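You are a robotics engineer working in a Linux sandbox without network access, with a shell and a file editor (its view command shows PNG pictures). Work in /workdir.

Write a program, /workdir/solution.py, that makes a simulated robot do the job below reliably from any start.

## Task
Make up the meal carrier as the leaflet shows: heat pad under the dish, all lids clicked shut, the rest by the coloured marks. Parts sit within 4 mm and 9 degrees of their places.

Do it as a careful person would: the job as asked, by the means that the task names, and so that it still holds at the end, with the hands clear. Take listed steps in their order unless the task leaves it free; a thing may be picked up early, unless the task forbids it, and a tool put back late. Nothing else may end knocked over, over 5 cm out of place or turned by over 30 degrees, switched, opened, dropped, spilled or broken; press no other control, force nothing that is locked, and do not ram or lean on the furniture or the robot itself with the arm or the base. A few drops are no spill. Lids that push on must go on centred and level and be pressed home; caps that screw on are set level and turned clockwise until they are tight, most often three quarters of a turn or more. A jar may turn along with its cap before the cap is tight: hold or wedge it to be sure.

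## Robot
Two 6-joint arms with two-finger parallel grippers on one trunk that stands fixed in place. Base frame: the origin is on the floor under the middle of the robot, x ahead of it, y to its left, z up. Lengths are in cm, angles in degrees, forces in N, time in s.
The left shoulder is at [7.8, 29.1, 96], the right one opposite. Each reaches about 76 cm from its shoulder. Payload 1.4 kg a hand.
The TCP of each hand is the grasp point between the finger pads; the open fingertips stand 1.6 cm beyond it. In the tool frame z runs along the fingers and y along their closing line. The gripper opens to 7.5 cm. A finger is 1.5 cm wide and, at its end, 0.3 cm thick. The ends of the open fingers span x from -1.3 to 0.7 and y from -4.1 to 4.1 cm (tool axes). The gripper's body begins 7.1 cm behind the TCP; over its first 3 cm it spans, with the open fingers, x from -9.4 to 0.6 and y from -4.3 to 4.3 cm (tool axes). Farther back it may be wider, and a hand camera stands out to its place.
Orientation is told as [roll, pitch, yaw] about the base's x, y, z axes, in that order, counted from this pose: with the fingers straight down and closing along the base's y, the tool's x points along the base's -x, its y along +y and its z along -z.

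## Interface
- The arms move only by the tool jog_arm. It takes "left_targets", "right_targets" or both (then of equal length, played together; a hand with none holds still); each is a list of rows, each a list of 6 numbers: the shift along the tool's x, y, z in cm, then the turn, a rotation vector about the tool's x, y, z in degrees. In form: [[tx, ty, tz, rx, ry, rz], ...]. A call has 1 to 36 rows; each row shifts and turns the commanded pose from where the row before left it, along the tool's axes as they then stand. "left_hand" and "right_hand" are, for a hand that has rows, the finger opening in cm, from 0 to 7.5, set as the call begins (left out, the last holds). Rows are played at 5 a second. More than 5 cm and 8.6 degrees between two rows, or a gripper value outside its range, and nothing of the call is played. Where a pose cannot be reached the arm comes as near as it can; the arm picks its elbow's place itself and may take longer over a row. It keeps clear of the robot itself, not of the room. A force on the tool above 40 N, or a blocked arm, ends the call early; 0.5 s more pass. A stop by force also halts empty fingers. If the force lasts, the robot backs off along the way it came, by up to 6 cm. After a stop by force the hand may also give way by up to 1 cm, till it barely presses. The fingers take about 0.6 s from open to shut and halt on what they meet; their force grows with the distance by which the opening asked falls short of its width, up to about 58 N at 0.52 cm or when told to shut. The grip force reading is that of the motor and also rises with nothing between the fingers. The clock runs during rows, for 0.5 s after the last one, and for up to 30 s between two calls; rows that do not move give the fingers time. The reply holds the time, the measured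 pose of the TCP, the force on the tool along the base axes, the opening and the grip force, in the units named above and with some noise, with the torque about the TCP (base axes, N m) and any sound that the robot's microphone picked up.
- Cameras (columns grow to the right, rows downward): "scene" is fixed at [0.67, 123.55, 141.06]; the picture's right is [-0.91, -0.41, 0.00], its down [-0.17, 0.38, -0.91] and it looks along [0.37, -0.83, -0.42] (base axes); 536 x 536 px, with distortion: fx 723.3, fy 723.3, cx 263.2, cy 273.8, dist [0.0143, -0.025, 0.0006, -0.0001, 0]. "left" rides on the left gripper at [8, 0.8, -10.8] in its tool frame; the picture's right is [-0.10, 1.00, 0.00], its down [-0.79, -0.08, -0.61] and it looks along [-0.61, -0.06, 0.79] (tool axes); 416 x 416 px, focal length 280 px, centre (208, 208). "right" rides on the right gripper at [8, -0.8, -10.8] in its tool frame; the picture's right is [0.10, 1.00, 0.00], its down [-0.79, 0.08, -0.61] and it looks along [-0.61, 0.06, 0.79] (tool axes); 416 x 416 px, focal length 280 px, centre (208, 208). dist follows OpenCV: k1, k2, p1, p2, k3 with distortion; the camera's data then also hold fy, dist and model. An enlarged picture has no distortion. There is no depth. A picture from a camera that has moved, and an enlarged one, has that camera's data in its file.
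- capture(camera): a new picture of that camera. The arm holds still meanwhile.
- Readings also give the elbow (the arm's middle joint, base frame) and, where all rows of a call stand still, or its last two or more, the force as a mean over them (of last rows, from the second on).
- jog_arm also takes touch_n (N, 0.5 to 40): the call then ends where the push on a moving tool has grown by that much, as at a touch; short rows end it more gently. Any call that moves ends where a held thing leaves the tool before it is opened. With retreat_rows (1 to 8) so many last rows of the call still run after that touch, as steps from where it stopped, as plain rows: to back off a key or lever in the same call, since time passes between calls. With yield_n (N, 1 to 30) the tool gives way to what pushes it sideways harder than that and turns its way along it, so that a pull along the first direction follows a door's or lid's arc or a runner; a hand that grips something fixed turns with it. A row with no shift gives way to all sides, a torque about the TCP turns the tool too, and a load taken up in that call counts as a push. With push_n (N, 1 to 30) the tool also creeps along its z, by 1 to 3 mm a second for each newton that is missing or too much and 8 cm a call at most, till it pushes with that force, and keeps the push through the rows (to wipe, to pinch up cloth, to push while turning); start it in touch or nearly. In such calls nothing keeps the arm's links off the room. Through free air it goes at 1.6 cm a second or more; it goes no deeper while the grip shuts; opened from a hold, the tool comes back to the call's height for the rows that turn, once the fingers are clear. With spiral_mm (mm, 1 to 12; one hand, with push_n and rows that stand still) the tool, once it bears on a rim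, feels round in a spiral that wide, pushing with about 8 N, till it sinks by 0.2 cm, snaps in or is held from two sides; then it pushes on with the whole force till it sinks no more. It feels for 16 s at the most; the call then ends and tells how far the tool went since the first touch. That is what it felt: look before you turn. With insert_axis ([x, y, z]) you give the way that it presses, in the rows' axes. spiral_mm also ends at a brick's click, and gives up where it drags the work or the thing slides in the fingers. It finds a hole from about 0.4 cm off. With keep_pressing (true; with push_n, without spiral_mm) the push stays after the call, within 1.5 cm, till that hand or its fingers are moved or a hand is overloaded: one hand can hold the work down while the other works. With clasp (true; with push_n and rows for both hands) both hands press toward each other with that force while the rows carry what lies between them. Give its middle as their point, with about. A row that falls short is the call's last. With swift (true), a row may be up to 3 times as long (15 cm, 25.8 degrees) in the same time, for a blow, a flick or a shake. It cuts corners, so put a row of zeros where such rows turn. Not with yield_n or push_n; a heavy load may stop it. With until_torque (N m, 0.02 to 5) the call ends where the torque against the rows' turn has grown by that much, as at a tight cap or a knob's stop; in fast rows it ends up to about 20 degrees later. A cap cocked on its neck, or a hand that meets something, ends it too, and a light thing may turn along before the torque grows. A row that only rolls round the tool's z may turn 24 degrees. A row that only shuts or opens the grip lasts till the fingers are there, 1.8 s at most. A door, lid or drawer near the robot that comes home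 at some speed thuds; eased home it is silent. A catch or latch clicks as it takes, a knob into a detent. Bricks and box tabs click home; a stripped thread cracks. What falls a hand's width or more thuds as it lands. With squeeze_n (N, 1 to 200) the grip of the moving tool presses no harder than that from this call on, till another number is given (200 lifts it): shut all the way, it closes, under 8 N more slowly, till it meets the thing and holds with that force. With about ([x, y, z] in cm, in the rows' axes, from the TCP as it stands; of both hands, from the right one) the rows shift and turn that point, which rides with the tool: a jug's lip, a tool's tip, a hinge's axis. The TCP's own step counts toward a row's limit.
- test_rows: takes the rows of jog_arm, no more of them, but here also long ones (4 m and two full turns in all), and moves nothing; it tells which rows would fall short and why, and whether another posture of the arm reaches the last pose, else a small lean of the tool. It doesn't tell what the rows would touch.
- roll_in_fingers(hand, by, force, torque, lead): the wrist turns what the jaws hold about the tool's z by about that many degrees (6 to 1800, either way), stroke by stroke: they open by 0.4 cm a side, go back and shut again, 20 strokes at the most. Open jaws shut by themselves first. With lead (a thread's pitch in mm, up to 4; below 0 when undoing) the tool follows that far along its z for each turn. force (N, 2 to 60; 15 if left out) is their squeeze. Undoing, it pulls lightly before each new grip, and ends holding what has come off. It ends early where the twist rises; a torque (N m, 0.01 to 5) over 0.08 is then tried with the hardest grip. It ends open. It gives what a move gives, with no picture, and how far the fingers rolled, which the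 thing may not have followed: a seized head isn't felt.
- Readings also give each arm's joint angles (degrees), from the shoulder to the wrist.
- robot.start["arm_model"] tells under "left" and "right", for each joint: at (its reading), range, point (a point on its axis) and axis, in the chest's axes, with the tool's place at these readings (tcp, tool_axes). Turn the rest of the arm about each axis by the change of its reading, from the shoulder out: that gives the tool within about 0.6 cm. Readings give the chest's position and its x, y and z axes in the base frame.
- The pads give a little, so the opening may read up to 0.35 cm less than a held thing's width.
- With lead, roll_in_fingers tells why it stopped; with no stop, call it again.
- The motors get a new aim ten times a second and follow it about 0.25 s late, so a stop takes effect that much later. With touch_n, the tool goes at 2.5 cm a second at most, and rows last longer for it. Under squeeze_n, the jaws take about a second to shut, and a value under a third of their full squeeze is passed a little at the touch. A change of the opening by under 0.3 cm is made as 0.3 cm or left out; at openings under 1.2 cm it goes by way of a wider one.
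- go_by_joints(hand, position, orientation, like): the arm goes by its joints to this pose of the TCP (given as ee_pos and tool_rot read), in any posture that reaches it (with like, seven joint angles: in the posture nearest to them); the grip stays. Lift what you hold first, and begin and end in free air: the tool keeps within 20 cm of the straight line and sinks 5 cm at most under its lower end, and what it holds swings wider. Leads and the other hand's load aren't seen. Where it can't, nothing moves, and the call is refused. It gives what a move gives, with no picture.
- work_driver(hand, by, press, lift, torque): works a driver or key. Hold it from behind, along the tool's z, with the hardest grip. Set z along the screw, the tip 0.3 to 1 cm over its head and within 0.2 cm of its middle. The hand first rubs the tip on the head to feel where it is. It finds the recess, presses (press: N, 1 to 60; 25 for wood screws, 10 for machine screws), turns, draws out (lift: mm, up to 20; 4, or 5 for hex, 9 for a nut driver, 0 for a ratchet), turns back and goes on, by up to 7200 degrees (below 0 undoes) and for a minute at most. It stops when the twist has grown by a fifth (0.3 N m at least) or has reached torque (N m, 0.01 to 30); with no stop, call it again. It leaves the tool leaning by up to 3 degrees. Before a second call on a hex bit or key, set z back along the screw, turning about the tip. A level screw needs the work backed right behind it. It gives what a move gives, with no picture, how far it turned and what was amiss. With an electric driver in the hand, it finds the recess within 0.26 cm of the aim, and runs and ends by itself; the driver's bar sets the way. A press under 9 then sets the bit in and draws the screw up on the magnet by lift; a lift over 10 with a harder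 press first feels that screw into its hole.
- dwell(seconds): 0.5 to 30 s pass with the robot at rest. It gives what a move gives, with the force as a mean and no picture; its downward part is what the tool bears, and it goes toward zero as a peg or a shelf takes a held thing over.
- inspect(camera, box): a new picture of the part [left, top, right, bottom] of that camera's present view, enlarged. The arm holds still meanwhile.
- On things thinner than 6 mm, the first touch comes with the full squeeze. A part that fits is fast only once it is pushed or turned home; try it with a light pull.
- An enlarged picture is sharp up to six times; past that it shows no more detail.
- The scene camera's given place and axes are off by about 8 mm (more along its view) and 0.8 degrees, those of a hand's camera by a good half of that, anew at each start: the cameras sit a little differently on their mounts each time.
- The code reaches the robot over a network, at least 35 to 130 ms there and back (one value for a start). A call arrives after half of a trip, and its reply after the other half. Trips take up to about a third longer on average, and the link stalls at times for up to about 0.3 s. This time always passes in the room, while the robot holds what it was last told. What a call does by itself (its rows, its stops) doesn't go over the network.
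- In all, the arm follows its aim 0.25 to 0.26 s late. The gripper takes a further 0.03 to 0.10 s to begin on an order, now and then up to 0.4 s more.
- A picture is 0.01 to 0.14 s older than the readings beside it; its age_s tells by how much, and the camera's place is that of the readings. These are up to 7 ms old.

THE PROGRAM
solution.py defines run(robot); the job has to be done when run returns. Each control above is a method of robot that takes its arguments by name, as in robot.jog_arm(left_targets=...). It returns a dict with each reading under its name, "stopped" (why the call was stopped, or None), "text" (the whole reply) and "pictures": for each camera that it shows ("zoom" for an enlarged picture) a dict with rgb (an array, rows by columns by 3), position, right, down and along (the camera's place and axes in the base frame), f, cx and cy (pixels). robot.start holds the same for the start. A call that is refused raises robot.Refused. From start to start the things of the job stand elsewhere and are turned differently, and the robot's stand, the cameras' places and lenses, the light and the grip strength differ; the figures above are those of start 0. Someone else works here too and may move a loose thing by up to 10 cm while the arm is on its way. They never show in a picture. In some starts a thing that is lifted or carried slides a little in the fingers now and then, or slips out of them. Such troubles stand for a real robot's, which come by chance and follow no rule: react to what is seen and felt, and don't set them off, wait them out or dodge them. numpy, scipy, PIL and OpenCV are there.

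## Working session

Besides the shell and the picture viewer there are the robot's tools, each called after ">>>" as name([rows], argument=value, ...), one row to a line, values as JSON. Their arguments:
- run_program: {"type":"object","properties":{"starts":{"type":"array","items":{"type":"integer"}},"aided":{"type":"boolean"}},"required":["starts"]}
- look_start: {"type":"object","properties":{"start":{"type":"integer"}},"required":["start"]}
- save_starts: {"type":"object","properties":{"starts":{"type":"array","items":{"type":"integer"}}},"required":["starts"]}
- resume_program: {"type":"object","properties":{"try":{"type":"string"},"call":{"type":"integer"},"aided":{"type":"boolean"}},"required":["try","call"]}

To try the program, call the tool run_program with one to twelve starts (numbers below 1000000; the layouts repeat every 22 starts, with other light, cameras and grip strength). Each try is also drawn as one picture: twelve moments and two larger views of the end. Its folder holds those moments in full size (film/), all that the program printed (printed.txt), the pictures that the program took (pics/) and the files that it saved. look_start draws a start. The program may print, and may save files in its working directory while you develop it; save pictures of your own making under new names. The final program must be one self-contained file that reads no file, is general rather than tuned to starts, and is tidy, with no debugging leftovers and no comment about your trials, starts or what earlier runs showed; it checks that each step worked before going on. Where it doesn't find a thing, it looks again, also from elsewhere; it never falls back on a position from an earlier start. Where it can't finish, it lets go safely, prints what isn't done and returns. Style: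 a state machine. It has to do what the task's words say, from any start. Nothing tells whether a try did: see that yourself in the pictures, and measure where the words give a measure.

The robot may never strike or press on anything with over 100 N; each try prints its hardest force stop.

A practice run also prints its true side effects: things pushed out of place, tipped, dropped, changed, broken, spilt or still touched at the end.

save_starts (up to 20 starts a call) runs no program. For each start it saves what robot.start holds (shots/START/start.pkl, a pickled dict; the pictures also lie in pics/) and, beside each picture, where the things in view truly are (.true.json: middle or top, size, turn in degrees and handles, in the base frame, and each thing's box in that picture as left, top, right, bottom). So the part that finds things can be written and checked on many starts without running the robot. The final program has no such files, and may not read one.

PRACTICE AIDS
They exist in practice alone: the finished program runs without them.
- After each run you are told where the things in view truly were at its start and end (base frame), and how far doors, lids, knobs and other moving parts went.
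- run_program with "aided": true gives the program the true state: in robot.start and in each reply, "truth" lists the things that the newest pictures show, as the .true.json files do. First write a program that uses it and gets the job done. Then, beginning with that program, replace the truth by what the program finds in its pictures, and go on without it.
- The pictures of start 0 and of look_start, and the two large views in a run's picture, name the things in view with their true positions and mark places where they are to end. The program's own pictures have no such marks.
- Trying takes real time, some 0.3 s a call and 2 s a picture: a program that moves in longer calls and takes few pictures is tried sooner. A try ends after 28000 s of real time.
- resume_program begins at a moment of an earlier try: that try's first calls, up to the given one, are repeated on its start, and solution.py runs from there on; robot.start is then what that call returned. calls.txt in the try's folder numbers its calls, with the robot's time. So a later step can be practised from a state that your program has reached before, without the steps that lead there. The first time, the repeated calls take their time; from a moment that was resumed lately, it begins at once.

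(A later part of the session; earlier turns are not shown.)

View /workdir/runs/002_start0/film.png

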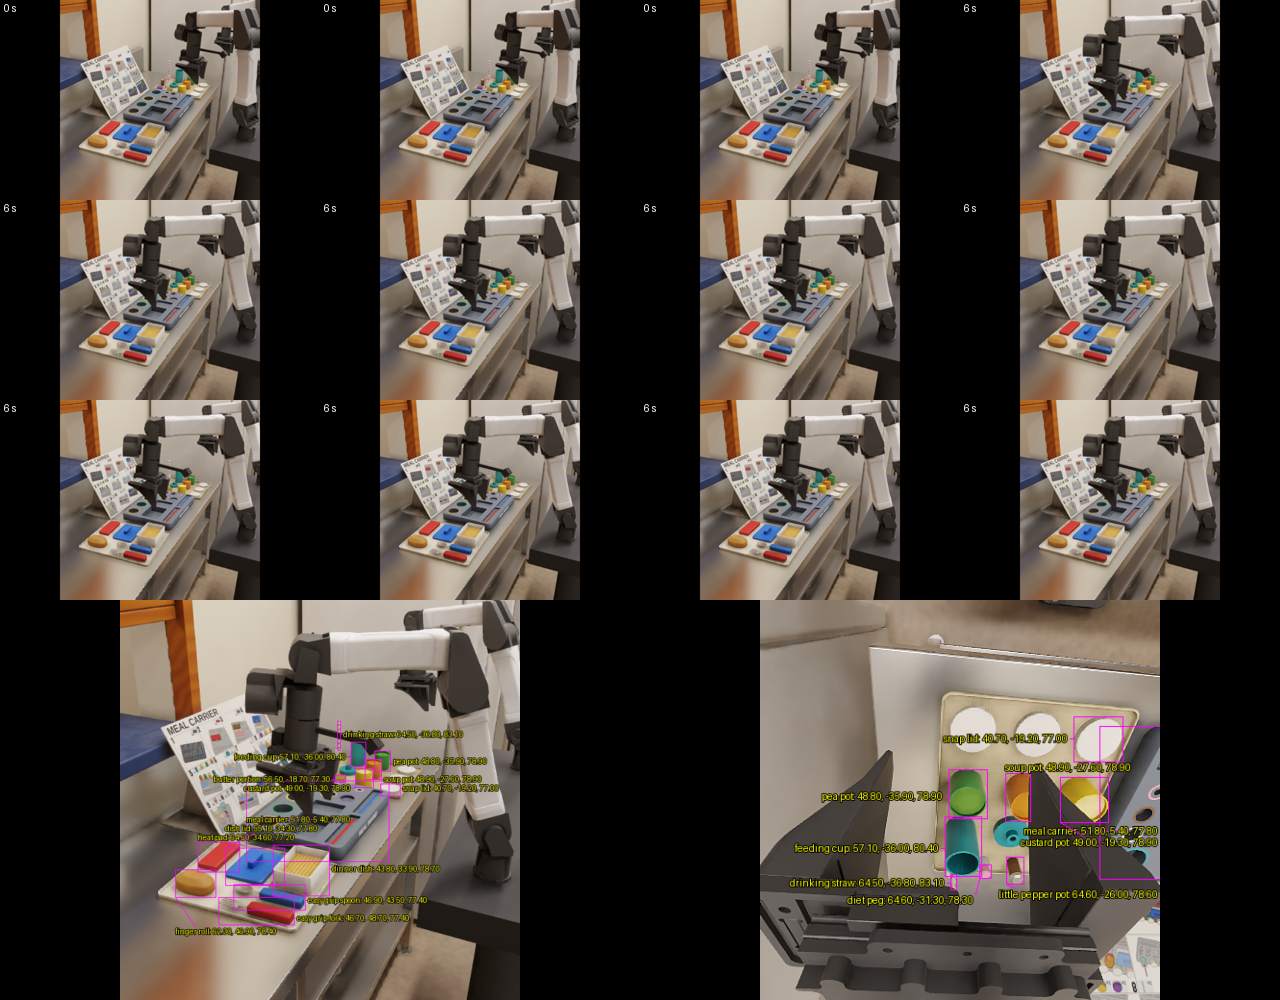

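View /workdir/runs/002_start0/pics/001_zoom.png

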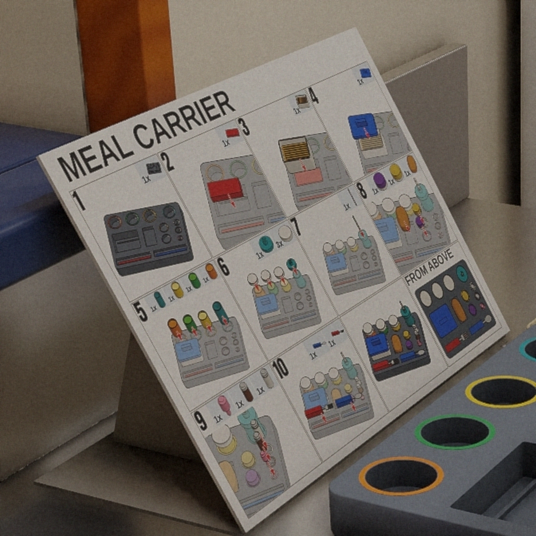

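```bash
cd /workdir; cat > mont.py <<'E'
import sys
from PIL import Image, ImageDraw
def mont(files,out,cols=3,scale=1):
    ims=[Image.open(f).convert('RGB') for f in files]
    w=int(max(i.width for i in ims)*scale);h=int(max(i.height for i in ims)*scale)
    rows=(len(ims)+cols-1)//cols
    W=Image.new('RGB',(w*cols,h*rows))
    for k,(i,f) in enumerate(zip(ims,files)):
        i=i.resize((int(i.width*scale),int(i.height*scale)),Image.LANCZOS)
        ImageDraw.Draw(i).text((3,3),f.split('/')[-1],fill=(255,255,0))
        W.paste(i,((k%cols)*w,(k//cols)*h))
    W.save(out)
if __name__=='__main__':
    mont(sys.argv[3:],'/workdir/pics/m.png',int(sys.argv[1]),float(sys.argv[2]))
E
python3 mont.py 3 1.3 runs/002_start0/pics/{003_left,009_left,011_left,014_right,006_zoom,007_zoom}.png
```

```text
(no output)
```

View /workdir/pics/m.png

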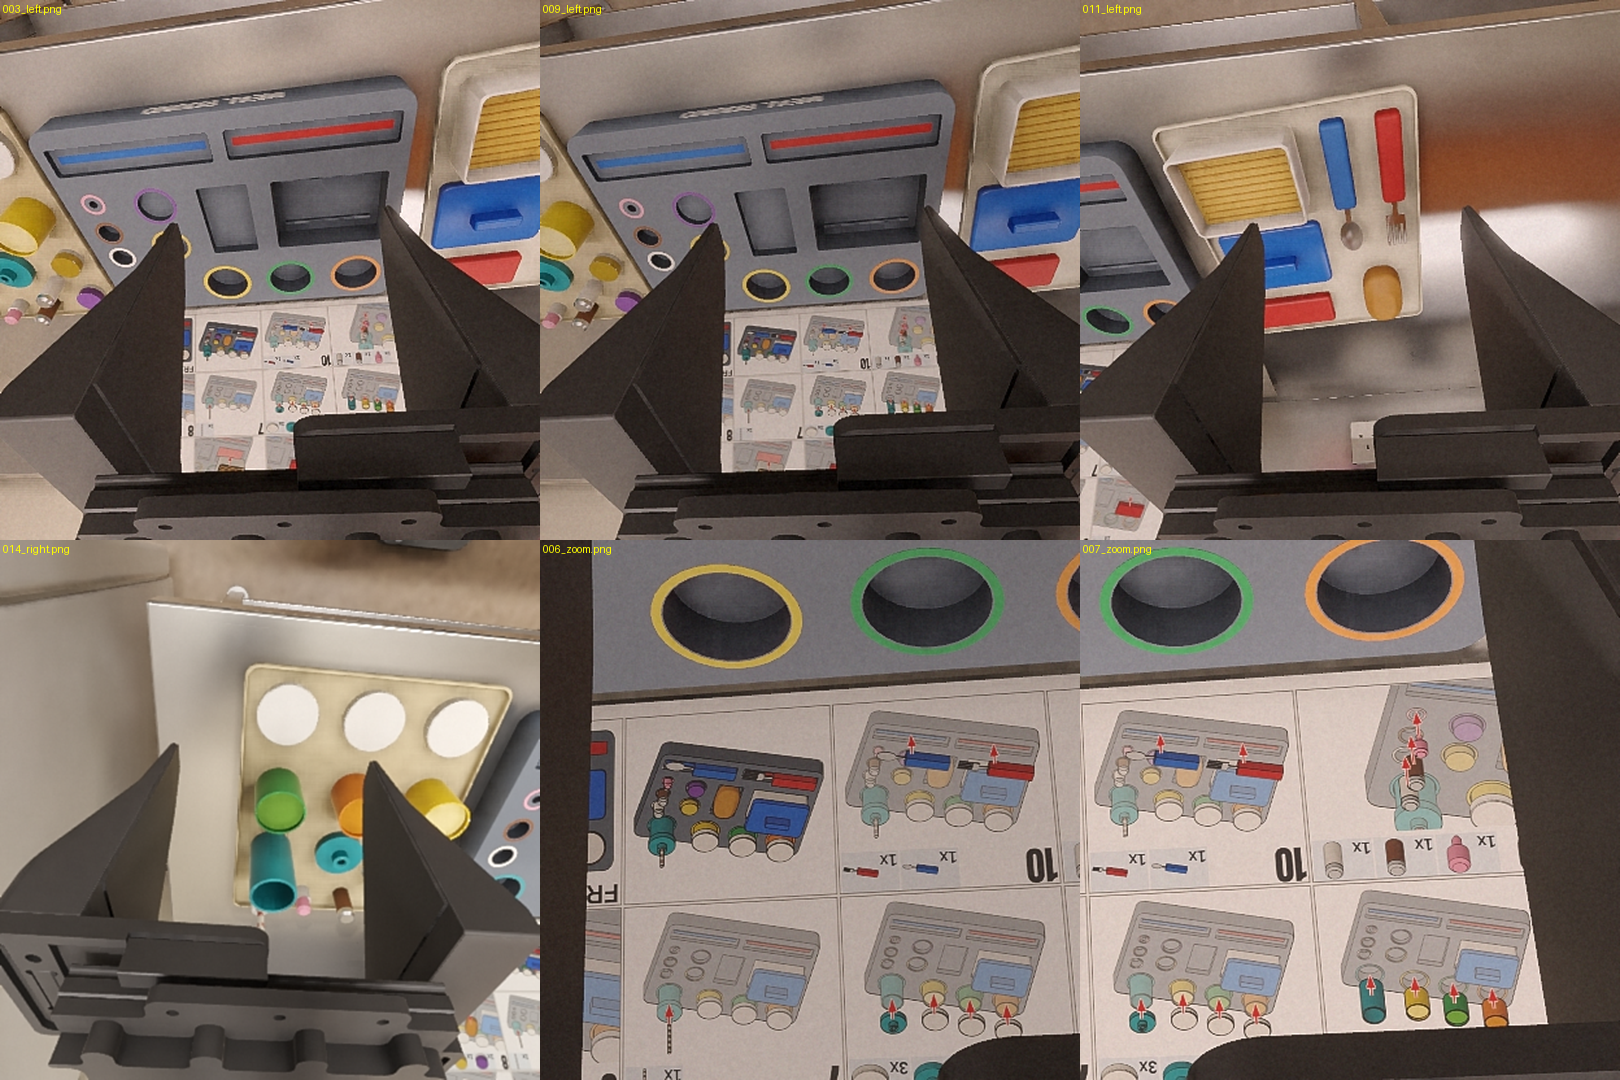

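```bash
cd /workdir; cat > kin.py <<'E'
import numpy as np
from scipy.spatial.transform import Rotation as Rot
R0=np.diag([-1.,1,-1])
def rpy2R(r): return Rot.from_euler('xyz',r,degrees=True).as_matrix()@R0
def rod(a,t):
    K=np.array([[0,-a[2],a[1]],[a[2],0,-a[0]],[-a[1],a[0],0]])
    return np.eye(3)+np.sin(t)*K+(1-np.cos(t))*K@K
J=[0,1,3,4,5,6]
class Kin:
    def __init__(s,start,h):
        m=start['arm_model'][h]
        s.at=np.array(m['at'])[J]; s.lo,s.hi=np.array(m['range'])[J].T
        c=np.array([0,0,96.])
        s.pt=np.array(m['point'])[J]+c; a=np.array(m['axis'])[J]; s.ax=a/np.linalg.norm(a,axis=1)[:,None]
        s.tcp=np.array(m['tcp'])+c
        u,_,v=np.linalg.svd(np.array(m['tool_axes']).T); s.R=u@v
    def fk(s,q,full=False):
        R=np.eye(3);t=np.zeros(3);P=[];A=[]
        for i in range(6):
            P.append(R@s.pt[i]+t);A.append(R@s.ax[i])
            Ri=rod(s.ax[i],np.radians(q[i]-s.at[i]))
            t=t+R@(s.pt[i]-Ri@s.pt[i]);R=R@Ri
        p=R@s.tcp+t
        if full: return p,R@s.R,np.array(P),np.array(A)
        return p,R@s.R
    def jac(s,q):
        p,R,P,A=s.fk(q,True)
        return p,R,np.vstack([np.cross(A,p-P).T,A.T])
    def ik(s,p,R,q0=None,clip=True):
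        q=np.array(s.at if q0 is None else q0,float)
        for it in range(60):
            pp,RR,Jm=s.jac(q)
            e=np.r_[p-pp,20*Rot.from_matrix(R@RR.T).as_rotvec()]
            if np.linalg.norm(e)<1e-4: break
            Jm[3:]*=20
            dq=np.degrees(np.linalg.solve(Jm.T@Jm+0.02*np.eye(6),Jm.T@e))
            q=q+dq*min(1,15/np.abs(dq).max())
            if clip: q=np.clip(q,s.lo,s.hi)
        return q,np.linalg.norm(e)
def pose(yaw,tilt): return rpy2R([0,-tilt,yaw])
E
cat > t1.py <<'E'
from kin import *
import pickle
np.set_printoptions(precision=2,suppress=True,linewidth=200)
S=[pickle.load(open(f'shots/{i}/start.pkl','rb')) for i in range(20)]
for h in ['left','right']:
  for s in S[:6]:
    K=Kin(s,h)
    p,R,P,A=K.fk([0,0,90,90,90,0],True); print(h,p,P.ravel())
  K=Kin(S[0],h)
  for s in S[:6]:
    p,R=K.fk(np.array(s['arm_model'][h]['at'])[J]); print(p-s[h+'_ee_pos'],Rot.from_matrix(R.T@rpy2R(s[h+'_tool_rot'])).as_rotvec(degrees=True))
print(pose(0,30))
K=Kin(S[0],'left')
for q,pp in (([27.6,21.7,67.3,86.3,89.9,26.7],[35.4,12.35,102.67]),([-24.1,19.4,72.7,85,89,-23.5],[35.2,44.64,101.76])): print(K.fk(q)[0]-pp)
# max radial reach for tilt, relative yaw, height
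for z in (78,82,86,90,95):
  print('z',z)
  for tilt in (0,10,15,20,25,30,35,40,45):
    out=[]
    for yaw in (0,20,40,60,80,100):
        q=None;best=0
        for r in np.arange(25,75,0.5):
            q,e=K.ik(np.array([6+r,30,z]),pose(yaw,tilt),q)
            if e<0.01 and q[2]>14 and q[3]<86: best=r
            elif best: break
        out.append(best)
    print('  tilt',tilt,out)
E
python3 t1.py
```

```text
left [ 28.1   30.   104.37] [  6.    30.    91.91   8.    29.99  96.     8.    30.   122.4   32.5   30.   128.4   36.45  30.   121.    32.5   30.   117.47]
left [ 28.1   30.   104.37] [  6.    30.    91.91   8.    29.99  96.     8.    29.99 122.4   32.51  30.   128.4   36.45  30.   121.    32.5   30.   117.47]
left [ 28.11  30.   104.37] [  6.    30.    91.91   8.    29.99  96.     8.    29.99 122.4   32.51  30.   128.39  36.45  30.   121.    32.5   30.   117.47]
left [ 28.1   30.   104.37] [  6.    30.    91.91   8.    29.99  96.     8.    30.   122.4   32.5   30.   128.4   36.44  30.   120.99  32.5   30.   117.47]
left [ 28.1   30.   104.37] [  6.    30.    91.91   8.    30.    96.     8.    29.99 122.4   32.5   30.   128.4   36.45  29.99 121.    32.5   30.   117.47]
left [ 28.1   30.   104.37] [  6.    30.    91.91   8.    30.    96.     8.    30.   122.4   32.5   29.99 128.4   36.45  30.01 121.01  32.5   30.   117.47]
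[-0.01 -0.01  0.  ] [0.02 0.02 0.01]
[-0.02  0.    0.01] [ 0.02 -0.02 -0.01]
[ 0.01  0.   -0.01] [ 0.04  0.03 -0.01]
[ 0.   -0.01  0.  ] [-0.04 -0.02 -0.01]
[ 0.01  0.01 -0.01] [-0.05 -0.02  0.01]
[ 0.01 -0.   -0.01] [ 0.02 -0.02  0.02]
right [ 28.1  -30.   104.37] [  6.   -30.    91.91   8.   -29.99  96.     8.   -30.   122.4   32.5  -30.   128.4   36.45 -30.   121.    32.5  -30.   117.47]
right [ 28.1  -30.   104.37] [  6.   -30.    91.91   8.   -29.99  96.     8.   -29.99 122.4   32.5  -30.   128.4   36.45 -30.   121.01  32.49 -30.   117.47]
right [ 28.1  -30.   104.36] [  6.   -30.    91.91   8.   -30.    96.     8.   -30.   122.4   32.5  -30.   128.39  36.45 -30.   121.    32.5  -30.   117.47]
right [ 28.1  -30.   104.37] [  6.   -30.    91.91   8.   -30.    96.     8.   -30.   122.4   32.5  -30.   128.4   36.45 -30.   121.    32.5  -30.   117.47]
right [ 28.1  -30.   104.37] [  6.   -30.    91.91   8.01 -30.    96.     8.   -30.   122.39  32.5  -30.   128.4   36.45 -30.   121.    32.5  -30.   117.47]
right [ 28.1  -30.   104.38] [  6.   -30.    91.91   8.   -29.99  96.     8.   -29.99 122.4   32.5  -29.99 128.4   36.45 -30.   121.01  32.5  -29.99 117.48]
[0. 0. 0.] [ 0.03  0.04 -0.01]
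[ 0.01  0.   -0.01] [ 0.02 -0.05  0.03]
[-0.    0.    0.02] [0.02 0.04 0.  ]
[ 0.    0.01 -0.  ] [-0.02 -0.01  0.05]
[-0.02 -0.01 -0.02] [ 0.   -0.    0.02]
[-0.    0.    0.01] [ 0.02 -0.05 -0.01]
[[-0.87  0.    0.5 ]
 [ 0.    1.    0.  ]
 [-0.5   0.   -0.87]]
[-0.01  0.03  0.02]
[0.02 0.04 0.  ]
z 78
  tilt 0 [np.float64(48.5), np.float64(49.0), np.float64(49.5), np.float64(50.5), np.float64(52.0), np.float64(53.5)]
  tilt 10 [np.float64(53.0), np.float64(53.0), np.float64(53.0), np.float64(53.0), np.float64(53.0), np.float64(53.0)]
  tilt 15 [np.float64(55.0), np.float64(55.0), np.float64(54.5), np.float64(54.0), np.float64(53.5), np.float64(52.5)]
  tilt 20 [np.float64(57.0), np.float64(57.0), np.float64(56.0), np.float64(55.0), np.float64(53.5), np.float64(52.0)]
  tilt 25 [np.float64(59.0), np.float64(59.0), np.float64(58.0), np.float64(56.0), np.float64(54.0), np.float64(51.5)]
  tilt 30 [np.float64(61.5), np.float64(61.0), np.float64(59.5), np.float64(57.0), np.float64(54.0), np.float64(51.0)]
  tilt 35 [np.float64(63.5), np.float64(63.0), np.float64(61.0), np.float64(58.0), np.float64(54.0), np.float64(50.0)]
  tilt 40 [np.float64(65.5), np.float64(64.5), np.float64(62.5), np.float64(59.0), np.float64(54.0), np.float64(48.5)]
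  tilt 45 [np.float64(67.0), np.float64(66.5), np.float64(64.0), np.float64(59.5), np.float64(54.0), np.float64(47.5)]
z 82
  tilt 0 [np.float64(48.0), np.float64(48.0), np.float64(49.0), np.float64(50.0), np.float64(51.5), np.float64(53.0)]
  tilt 10 [np.float64(52.0), np.float64(52.0), np.float64(52.0), np.float64(52.0), np.float64(52.5), np.float64(52.0)]
  tilt 15 [np.float64(54.5), np.float64(54.0), np.float64(54.0), np.float64(53.5), np.float64(52.5), np.float64(51.5)]
  tilt 20 [np.float64(56.5), np.float64(56.0), np.float64(55.5), np.float64(54.5), np.float64(53.0), np.float64(51.0)]
  tilt 25 [np.float64(58.5), np.float64(58.5), np.float64(57.0), np.float64(55.5), np.float64(53.0), np.float64(50.5)]
  tilt 30 [np.float64(61.0), np.float64(60.5), np.float64(59.0), np.float64(56.5), np.float64(53.5), np.float64(49.5)]
  tilt 35 [np.float64(63.0), np.float64(62.5), np.float64(60.5), np.float64(57.5), np.float64(53.5), np.float64(48.5)]
  tilt 40 [np.float64(65.0), np.float64(64.0), np.float64(62.0), np.float64(58.5), np.float64(53.5), np.float64(47.0)]
  tilt 45 [np.float64(67.0), np.float64(66.0), np.float64(63.5), np.float64(59.0), np.float64(53.5), np.float64(45.5)]
z 86
  tilt 0 [np.float64(46.5), np.float64(47.0), np.float64(47.5), np.float64(49.0), np.float64(50.0), np.float64(51.5)]
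  tilt 10 [np.float64(51.0), np.float64(51.0), np.float64(51.0), np.float64(51.0), np.float64(51.0), np.float64(51.0)]
  tilt 15 [np.float64(53.5), np.float64(53.0), np.float64(53.0), np.float64(52.5), np.float64(51.5), np.float64(50.0)]
  tilt 20 [np.float64(55.5), np.float64(55.0), np.float64(54.5), np.float64(53.5), np.float64(52.0), np.float64(49.5)]
  tilt 25 [np.float64(57.5), np.float64(57.5), np.float64(56.0), np.float64(54.5), np.float64(52.0), np.float64(48.5)]
  tilt 30 [np.float64(60.0), np.float64(59.5), np.float64(58.0), np.float64(55.5), np.float64(52.5), np.float64(47.5)]
  tilt 35 [np.float64(62.0), np.float64(61.5), np.float64(59.5), np.float64(56.5), np.float64(52.5), np.float64(46.5)]
  tilt 40 [np.float64(64.0), np.float64(63.5), np.float64(61.0), np.float64(57.5), np.float64(52.5), np.float64(45.0)]
  tilt 45 [np.float64(66.5), np.float64(65.5), np.float64(63.0), np.float64(58.5), np.float64(52.5), 0]
z 90
  tilt 0 [np.float64(44.5), np.float64(45.0), np.float64(45.5), np.float64(47.0), np.float64(48.0), np.float64(49.5)]
  tilt 10 [np.float64(50.0), np.float64(50.0), np.float64(50.0), np.float64(49.5), np.float64(49.0), np.float64(48.5)]
  tilt 15 [np.float64(52.0), np.float64(52.0), np.float64(51.5), np.float64(51.0), np.float64(49.5), np.float64(48.0)]
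  tilt 20 [np.float64(54.0), np.float64(54.0), np.float64(53.0), np.float64(52.0), np.float64(50.0), np.float64(47.0)]
  tilt 25 [np.float64(56.5), np.float64(56.0), np.float64(55.0), np.float64(53.0), np.float64(50.5), np.float64(46.0)]
  tilt 30 [np.float64(58.5), np.float64(58.0), np.float64(56.5), np.float64(54.0), np.float64(50.5), np.float64(44.5)]
  tilt 35 [np.float64(61.0), np.float64(60.5), np.float64(58.5), np.float64(55.0), np.float64(51.0), np.float64(43.0)]
  tilt 40 [np.float64(63.0), np.float64(62.5), np.float64(60.0), np.float64(56.0), np.float64(51.0), np.float64(41.0)]
  tilt 45 [np.float64(65.5), np.float64(64.5), np.float64(62.0), np.float64(57.5), np.float64(51.0), 0]
z 95
  tilt 0 [np.float64(41.0), np.float64(41.0), np.float64(41.5), np.float64(43.0), np.float64(44.0), np.float64(45.5)]
  tilt 10 [np.float64(47.0), np.float64(47.0), np.float64(47.0), np.float64(46.5), np.float64(45.5), np.float64(44.0)]
  tilt 15 [np.float64(49.5), np.float64(49.5), np.float64(49.0), np.float64(48.0), np.float64(46.0), np.float64(43.0)]
  tilt 20 [np.float64(52.0), np.float64(51.5), np.float64(51.0), np.float64(49.5), np.float64(46.5), np.float64(42.0)]
  tilt 25 [np.float64(54.5), np.float64(54.0), np.float64(52.5), np.float64(50.5), np.float64(46.5), np.float64(40.5)]
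  tilt 30 [np.float64(56.5), np.float64(56.0), np.float64(54.5), np.float64(52.0), np.float64(47.0), np.float64(38.0)]
  tilt 35 [np.float64(59.0), np.float64(58.5), np.float64(56.5), np.float64(53.0), np.float64(47.0), np.float64(35.5)]
  tilt 40 [np.float64(61.5), np.float64(60.5), np.float64(58.0), np.float64(54.0), np.float64(47.5), 0]
  tilt 45 [np.float64(63.5), np.float64(62.5), np.float64(60.0), np.float64(55.5), np.float64(47.5), 0]
```

```bash
cd /workdir; cat > devlib.py <<'E'
import numpy as np, json, os, sys, pickle
from scipy.spatial.transform import Rotation as Rot
np.set_printoptions(precision=2,suppress=True,linewidth=200)
exec(open('/workdir/kin.py').read())
LOG=[]
class Arm:
    def __init__(s,robot,h):
        s.r=robot;s.h=h;s.p=np.array(robot.start[h+'_ee_pos']);s.R=rpy2R(robot.start[h+'_tool_rot'])
        s.K=Kin(pickle.load(open('/workdir/shots/0/start.pkl','rb')),h); s.q=np.array(robot.start[h+'_joint angles'])[J]
    def go(s,p,R,step=4,still=2,quiet=False,**k):
        p=np.array(p,float)
        rv=Rot.from_matrix(s.R.T@R).as_rotvec(degrees=True)
        n=int(max(1,np.ceil(np.linalg.norm(p-s.p)/step),np.ceil(np.linalg.norm(rv)/8)))
        rows=[];Rc=s.R.copy()
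        for i in range(n):
            rows.append(list(Rc.T@(p-s.p)/n)+list(rv/n)); Rc=Rc@Rot.from_rotvec(rv/n,degrees=True).as_matrix()
        rows+= [[0]*6]*still
        o=s.r.jog_arm(**{s.h+'_targets':[[float(x) for x in r] for r in rows]},**k)
        s.p=p;s.R=R
        qc,e=s.K.ik(p,R,s.q); s.q=np.array(o[s.h+'_joint angles'])[J]
        s.mp=np.array(o[s.h+'_ee_pos']); s.mR=rpy2R(o[s.h+'_tool_rot'])
        extra=[l for l in o['text'].split('\n') if not l.startswith(('left_','right_','chest','time_s')) and 'joints allow' not in l]
        if not quiet: print(s.h,'t',o['time_s'],'go',p,'err',s.mp-p,'qc',qc,'dq',s.q-qc,'ik%.2f'%e,'F',o[s.h+'_ft_force'],o['stopped'],extra)
        LOG.append(dict(kind='go',h=s.h,p=p,R=R,qc=qc,o={k:v for k,v in o.items() if k!='pictures'}))
        return o
    def shot(s,box=None):
        o=s.r.capture(camera=s.h) if box is None else s.r.inspect(camera=s.h,box=box)
        LOG.append(dict(kind='pic',h=s.h,q=s.q,o=o))
        return o
def save(): pickle.dump(LOG,open('log.pkl','wb'))
E
cat > solution.py <<'E'
exec(open('/workdir/devlib.py').read())
def run(robot):
    L=Arm(robot,'left');Rr=Arm(robot,'right')
    for p,y,t in [([34,10,98],0,-2),([42,5,94],-10,0),([46,5,92],-20,5),([44,18,93],-30,0),([48,14,88],0,5),([52,10,88],-20,20),([58,14,88],-15,30),([50,2,88],-30,15),([44,12,86],-80,0),([44,12,86],60,0)]:
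        L.go(p,pose(y,t)); L.shot()
    L.go([44,12,92],pose(0,0))
    for p,y,t in [([44,36,93],0,0),([48,42,90],0,0),([55,38,88],0,20),([44,46,88],0,0),([50,42,90],-60,5)]:
        L.go(p,pose(y,t)); L.shot()
    L.go([40,36,93],pose(0,0))
    for p,y,t in [([42,-27,95],0,0),([48,-25,92],0,5),([56,-22,90],0,25),([54,-30,92],10,20),([44,-20,88],0,0),([44,-8,92],20,0),([52,-6,88],25,20),([46,2,90],30,10)]:
        Rr.go(p,pose(y,t)); Rr.shot()
    for w in (5,2.5,0):
        Rr.go(Rr.p,Rr.R,right_hand=w,still=4); Rr.shot()
    # small steps
    for d in [0.1]*8+[-0.1]*16:
        Rr.go(Rr.p+[0,d,0],Rr.R)
    for d in [0.2]*8+[-0.2]*16:
        Rr.go(Rr.p+[0,0,d],Rr.R)
    for d in [0.2]*8+[-0.2]*16:
        Rr.go(Rr.p+[d,0,0],Rr.R)
    save()
E
```

```text
(no output)
```

>>> run_program(starts=[0])

```text
start 0: the program ran to its end; ended at 138 s after 126 calls; force stops 0; side effects: none; picture: runs/003_start0/film.png
truly, at the start (base frame, cm): meal carrier middle [51.8, 5.4, 77.8], turned -91.0 degrees; heat pad middle [64.5, 34.6, 77.2], turned -88.0 degrees; dinner dish middle [43.8, 33.9, 78.7], turned -88.0 degrees; finger roll middle [62.3, 46.9, 78.4], turned -88.0 degrees; easy grip fork middle [46.7, 48.7, 77.4], turned 2.0 degrees; easy grip spoon middle [46.9, 43.5, 77.4], turned 2.0 degrees; soup pot middle [48.9, -27.6, 78.9], turned -91.0 degrees; pea pot middle [48.8, -35.9, 78.9], turned -91.0 degrees; custard pot middle [49.0, -19.3, 78.9], turned -91.0 degrees; feeding cup middle [57.1, -36.0, 80.4], turned -91.0 degrees; drinking straw middle [64.5, -36.8, 83.1], turned -91.0 degrees; butter portion middle [56.5, -18.7, 77.3], turned -91.0 degrees; jam portion middle [63.3, -18.8, 77.3], turned -91.0 degrees; little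 salt pot middle [60.4, -23.0, 78.6], turned -91.0 degrees; little pepper pot middle [64.6, -26.0, 78.6], turned -91.0 degrees; diet peg middle [64.6, -31.3, 78.3], turned -91.0 degrees
truly, at the end (base frame, cm): meal carrier middle [51.8, 5.4, 77.8], turned -91.0 degrees; heat pad middle [64.5, 34.6, 77.2], turned -88.0 degrees; dinner dish middle [43.8, 33.9, 78.7], turned -88.0 degrees; finger roll middle [62.3, 46.9, 78.4], turned -88.0 degrees; easy grip fork middle [46.7, 48.7, 77.4], turned 2.0 degrees; easy grip spoon middle [46.9, 43.5, 77.4], turned 2.0 degrees; soup pot middle [48.9, -27.6, 78.9], turned -91.0 degrees; pea pot middle [48.8, -35.9, 78.9], turned -91.0 degrees; custard pot middle [49.0, -19.3, 78.9], turned -91.0 degrees; feeding cup middle [57.1, -36.0, 80.4], turned -91.0 degrees; butter portion middle [56.5, -18.7, 77.3], turned -91.0 degrees; little salt pot middle [60.4, -23.0, 78.6], turned -91.0 degrees; little pepper pot middle [64.6, -26.0, 78.6], turned -91.0 degrees; dish lid middle [55.1, 34.3, 77.8], turned -88.0 degrees; snap lid middle [40.7, -19.2, 77.0], turned -91.0 degrees; snap lid middle [40.6, -27.5, 77.0], turned -91.0 degrees
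6 F [6.6, 4.8, 1.2] None []
right t 123.0 go [47.   1.2 88.4] err [ 0.42 -2.01 -1.56] qc [37.07 65.24 26.1  78.66 91.22  6.96] dq [-2.17  0.16  2.5  -2.46 -0.42 -1.06] ik0.84 F [10.2, 7.0, 1.5] None []
right t 124.2 go [46.8  1.2 88.4] err [ 0.48 -2.07 -1.96] qc [37.2  63.87 28.6  76.91 91.24  7.09] dq [-2.2   1.43  1.1  -1.31 -0.44 -1.19] ik0.62 F [12.7, 10.2, 0.8] None []
right t 125.3 go [46.6  1.2 88.4] err [ 0.45 -2.15 -2.24] qc [37.33 76.89  2.   88.   91.27  7.22] dq [ -2.23 -12.59  30.4  -13.7   -0.47  -1.32] ik0.40 F [13.8, 10.1, 0.1] None []
right t 126.5 go [46.4  1.2 88.4] err [ 0.51 -2.13 -2.12] qc [37.46 77.2   2.   88.   91.29  7.35] dq [ -2.26 -13.8   31.8  -14.4   -0.49  -1.45] ik0.39 F [15.1, 10.6, 0.6] None []
right t 127.6 go [46.2  1.2 88.4] err [ 0.52 -2.21 -2.16] qc [37.6  69.55 16.84 83.69 91.32  7.48] dq [ -2.4   -7.05  18.86 -10.99  -0.52  -1.58] ik0.57 F [15.3, 10.3, 1.0] None []
right t 128.8 go [46.   1.2 88.4] err [ 0.63 -2.24 -2.1 ] qc [37.73 74.76  6.07 88.   91.34  7.61] dq [ -2.53 -13.26  31.23 -16.1   -0.54  -1.71] ik0.09 F [15.5, 10.0, 1.0] None []
right t 130.0 go [45.8  1.2 88.4] err [ 0.65 -2.36 -2.1 ] qc [37.87 68.15 19.49 82.46 91.36  7.75] dq [ -2.57  -7.55  19.71 -11.36  -0.56  -1.85] ik0.00 F [14.8, 10.2, 0.5] None []
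right t 131.1 go [45.6  1.2 88.4] err [ 0.7  -2.43 -2.17] qc [38.   65.79 24.19 80.11 91.39  7.88] dq [-2.7  -5.99 16.51 -9.81 -0.49 -1.98] ik0.00 F [16.0, 9.3, 1.3] None []
right t 132.3 go [45.4  1.2 88.4] err [ 0.67 -2.41 -2.18] qc [38.14 64.19 27.34 78.56 91.41  8.02] dq [-2.64 -5.29 15.16 -9.16 -0.51 -2.02] ik0.00 F [14.6, 9.1, 0.7] None []
right t 133.4 go [45.2  1.2 88.4] err [ 0.77 -2.47 -2.16] qc [38.28 62.89 29.89 77.32 91.43  8.15] dq [-2.78 -4.29 13.21 -8.12 -0.53 -2.15] ik0.00 F [14.8, 9.8, 1.6] None []
right t 134.6 go [45.   1.2 88.4] err [ 0.75 -2.45 -2.12] qc [38.41 61.76 32.08 76.26 91.46  8.29] dq [-2.81 -3.96 12.42 -7.76 -0.56 -2.09] ik0.00 F [16.0, 9.9, 0.7] None []
right t 135.7 go [44.8  1.2 88.4] err [ 0.79 -2.39 -2.06] qc [38.55 60.75 34.03 75.32 91.48  8.42] dq [-2.75 -3.65 11.57 -7.32 -0.58 -2.12] ik0.00 F [14.8, 9.5, 0.9] None []
right t 136.9 go [44.6  1.2 88.4] err [ 0.81 -2.44 -2.11] qc [38.69 59.82 35.81 74.47 91.5   8.56] dq [-2.89 -3.22 10.99 -6.97 -0.6  -2.16] ik0.00 F [13.6, 9.5, 1.9] None []
right t 138.0 go [44.4  1.2 88.4] err [ 0.72 -2.4  -2.08] qc [38.83 58.96 37.46 73.69 91.53  8.7 ] dq [-2.73 -3.16 10.74 -6.79 -0.63 -2.1 ] ik0.00 F [15.2, 8.9, 1.3] None []
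```

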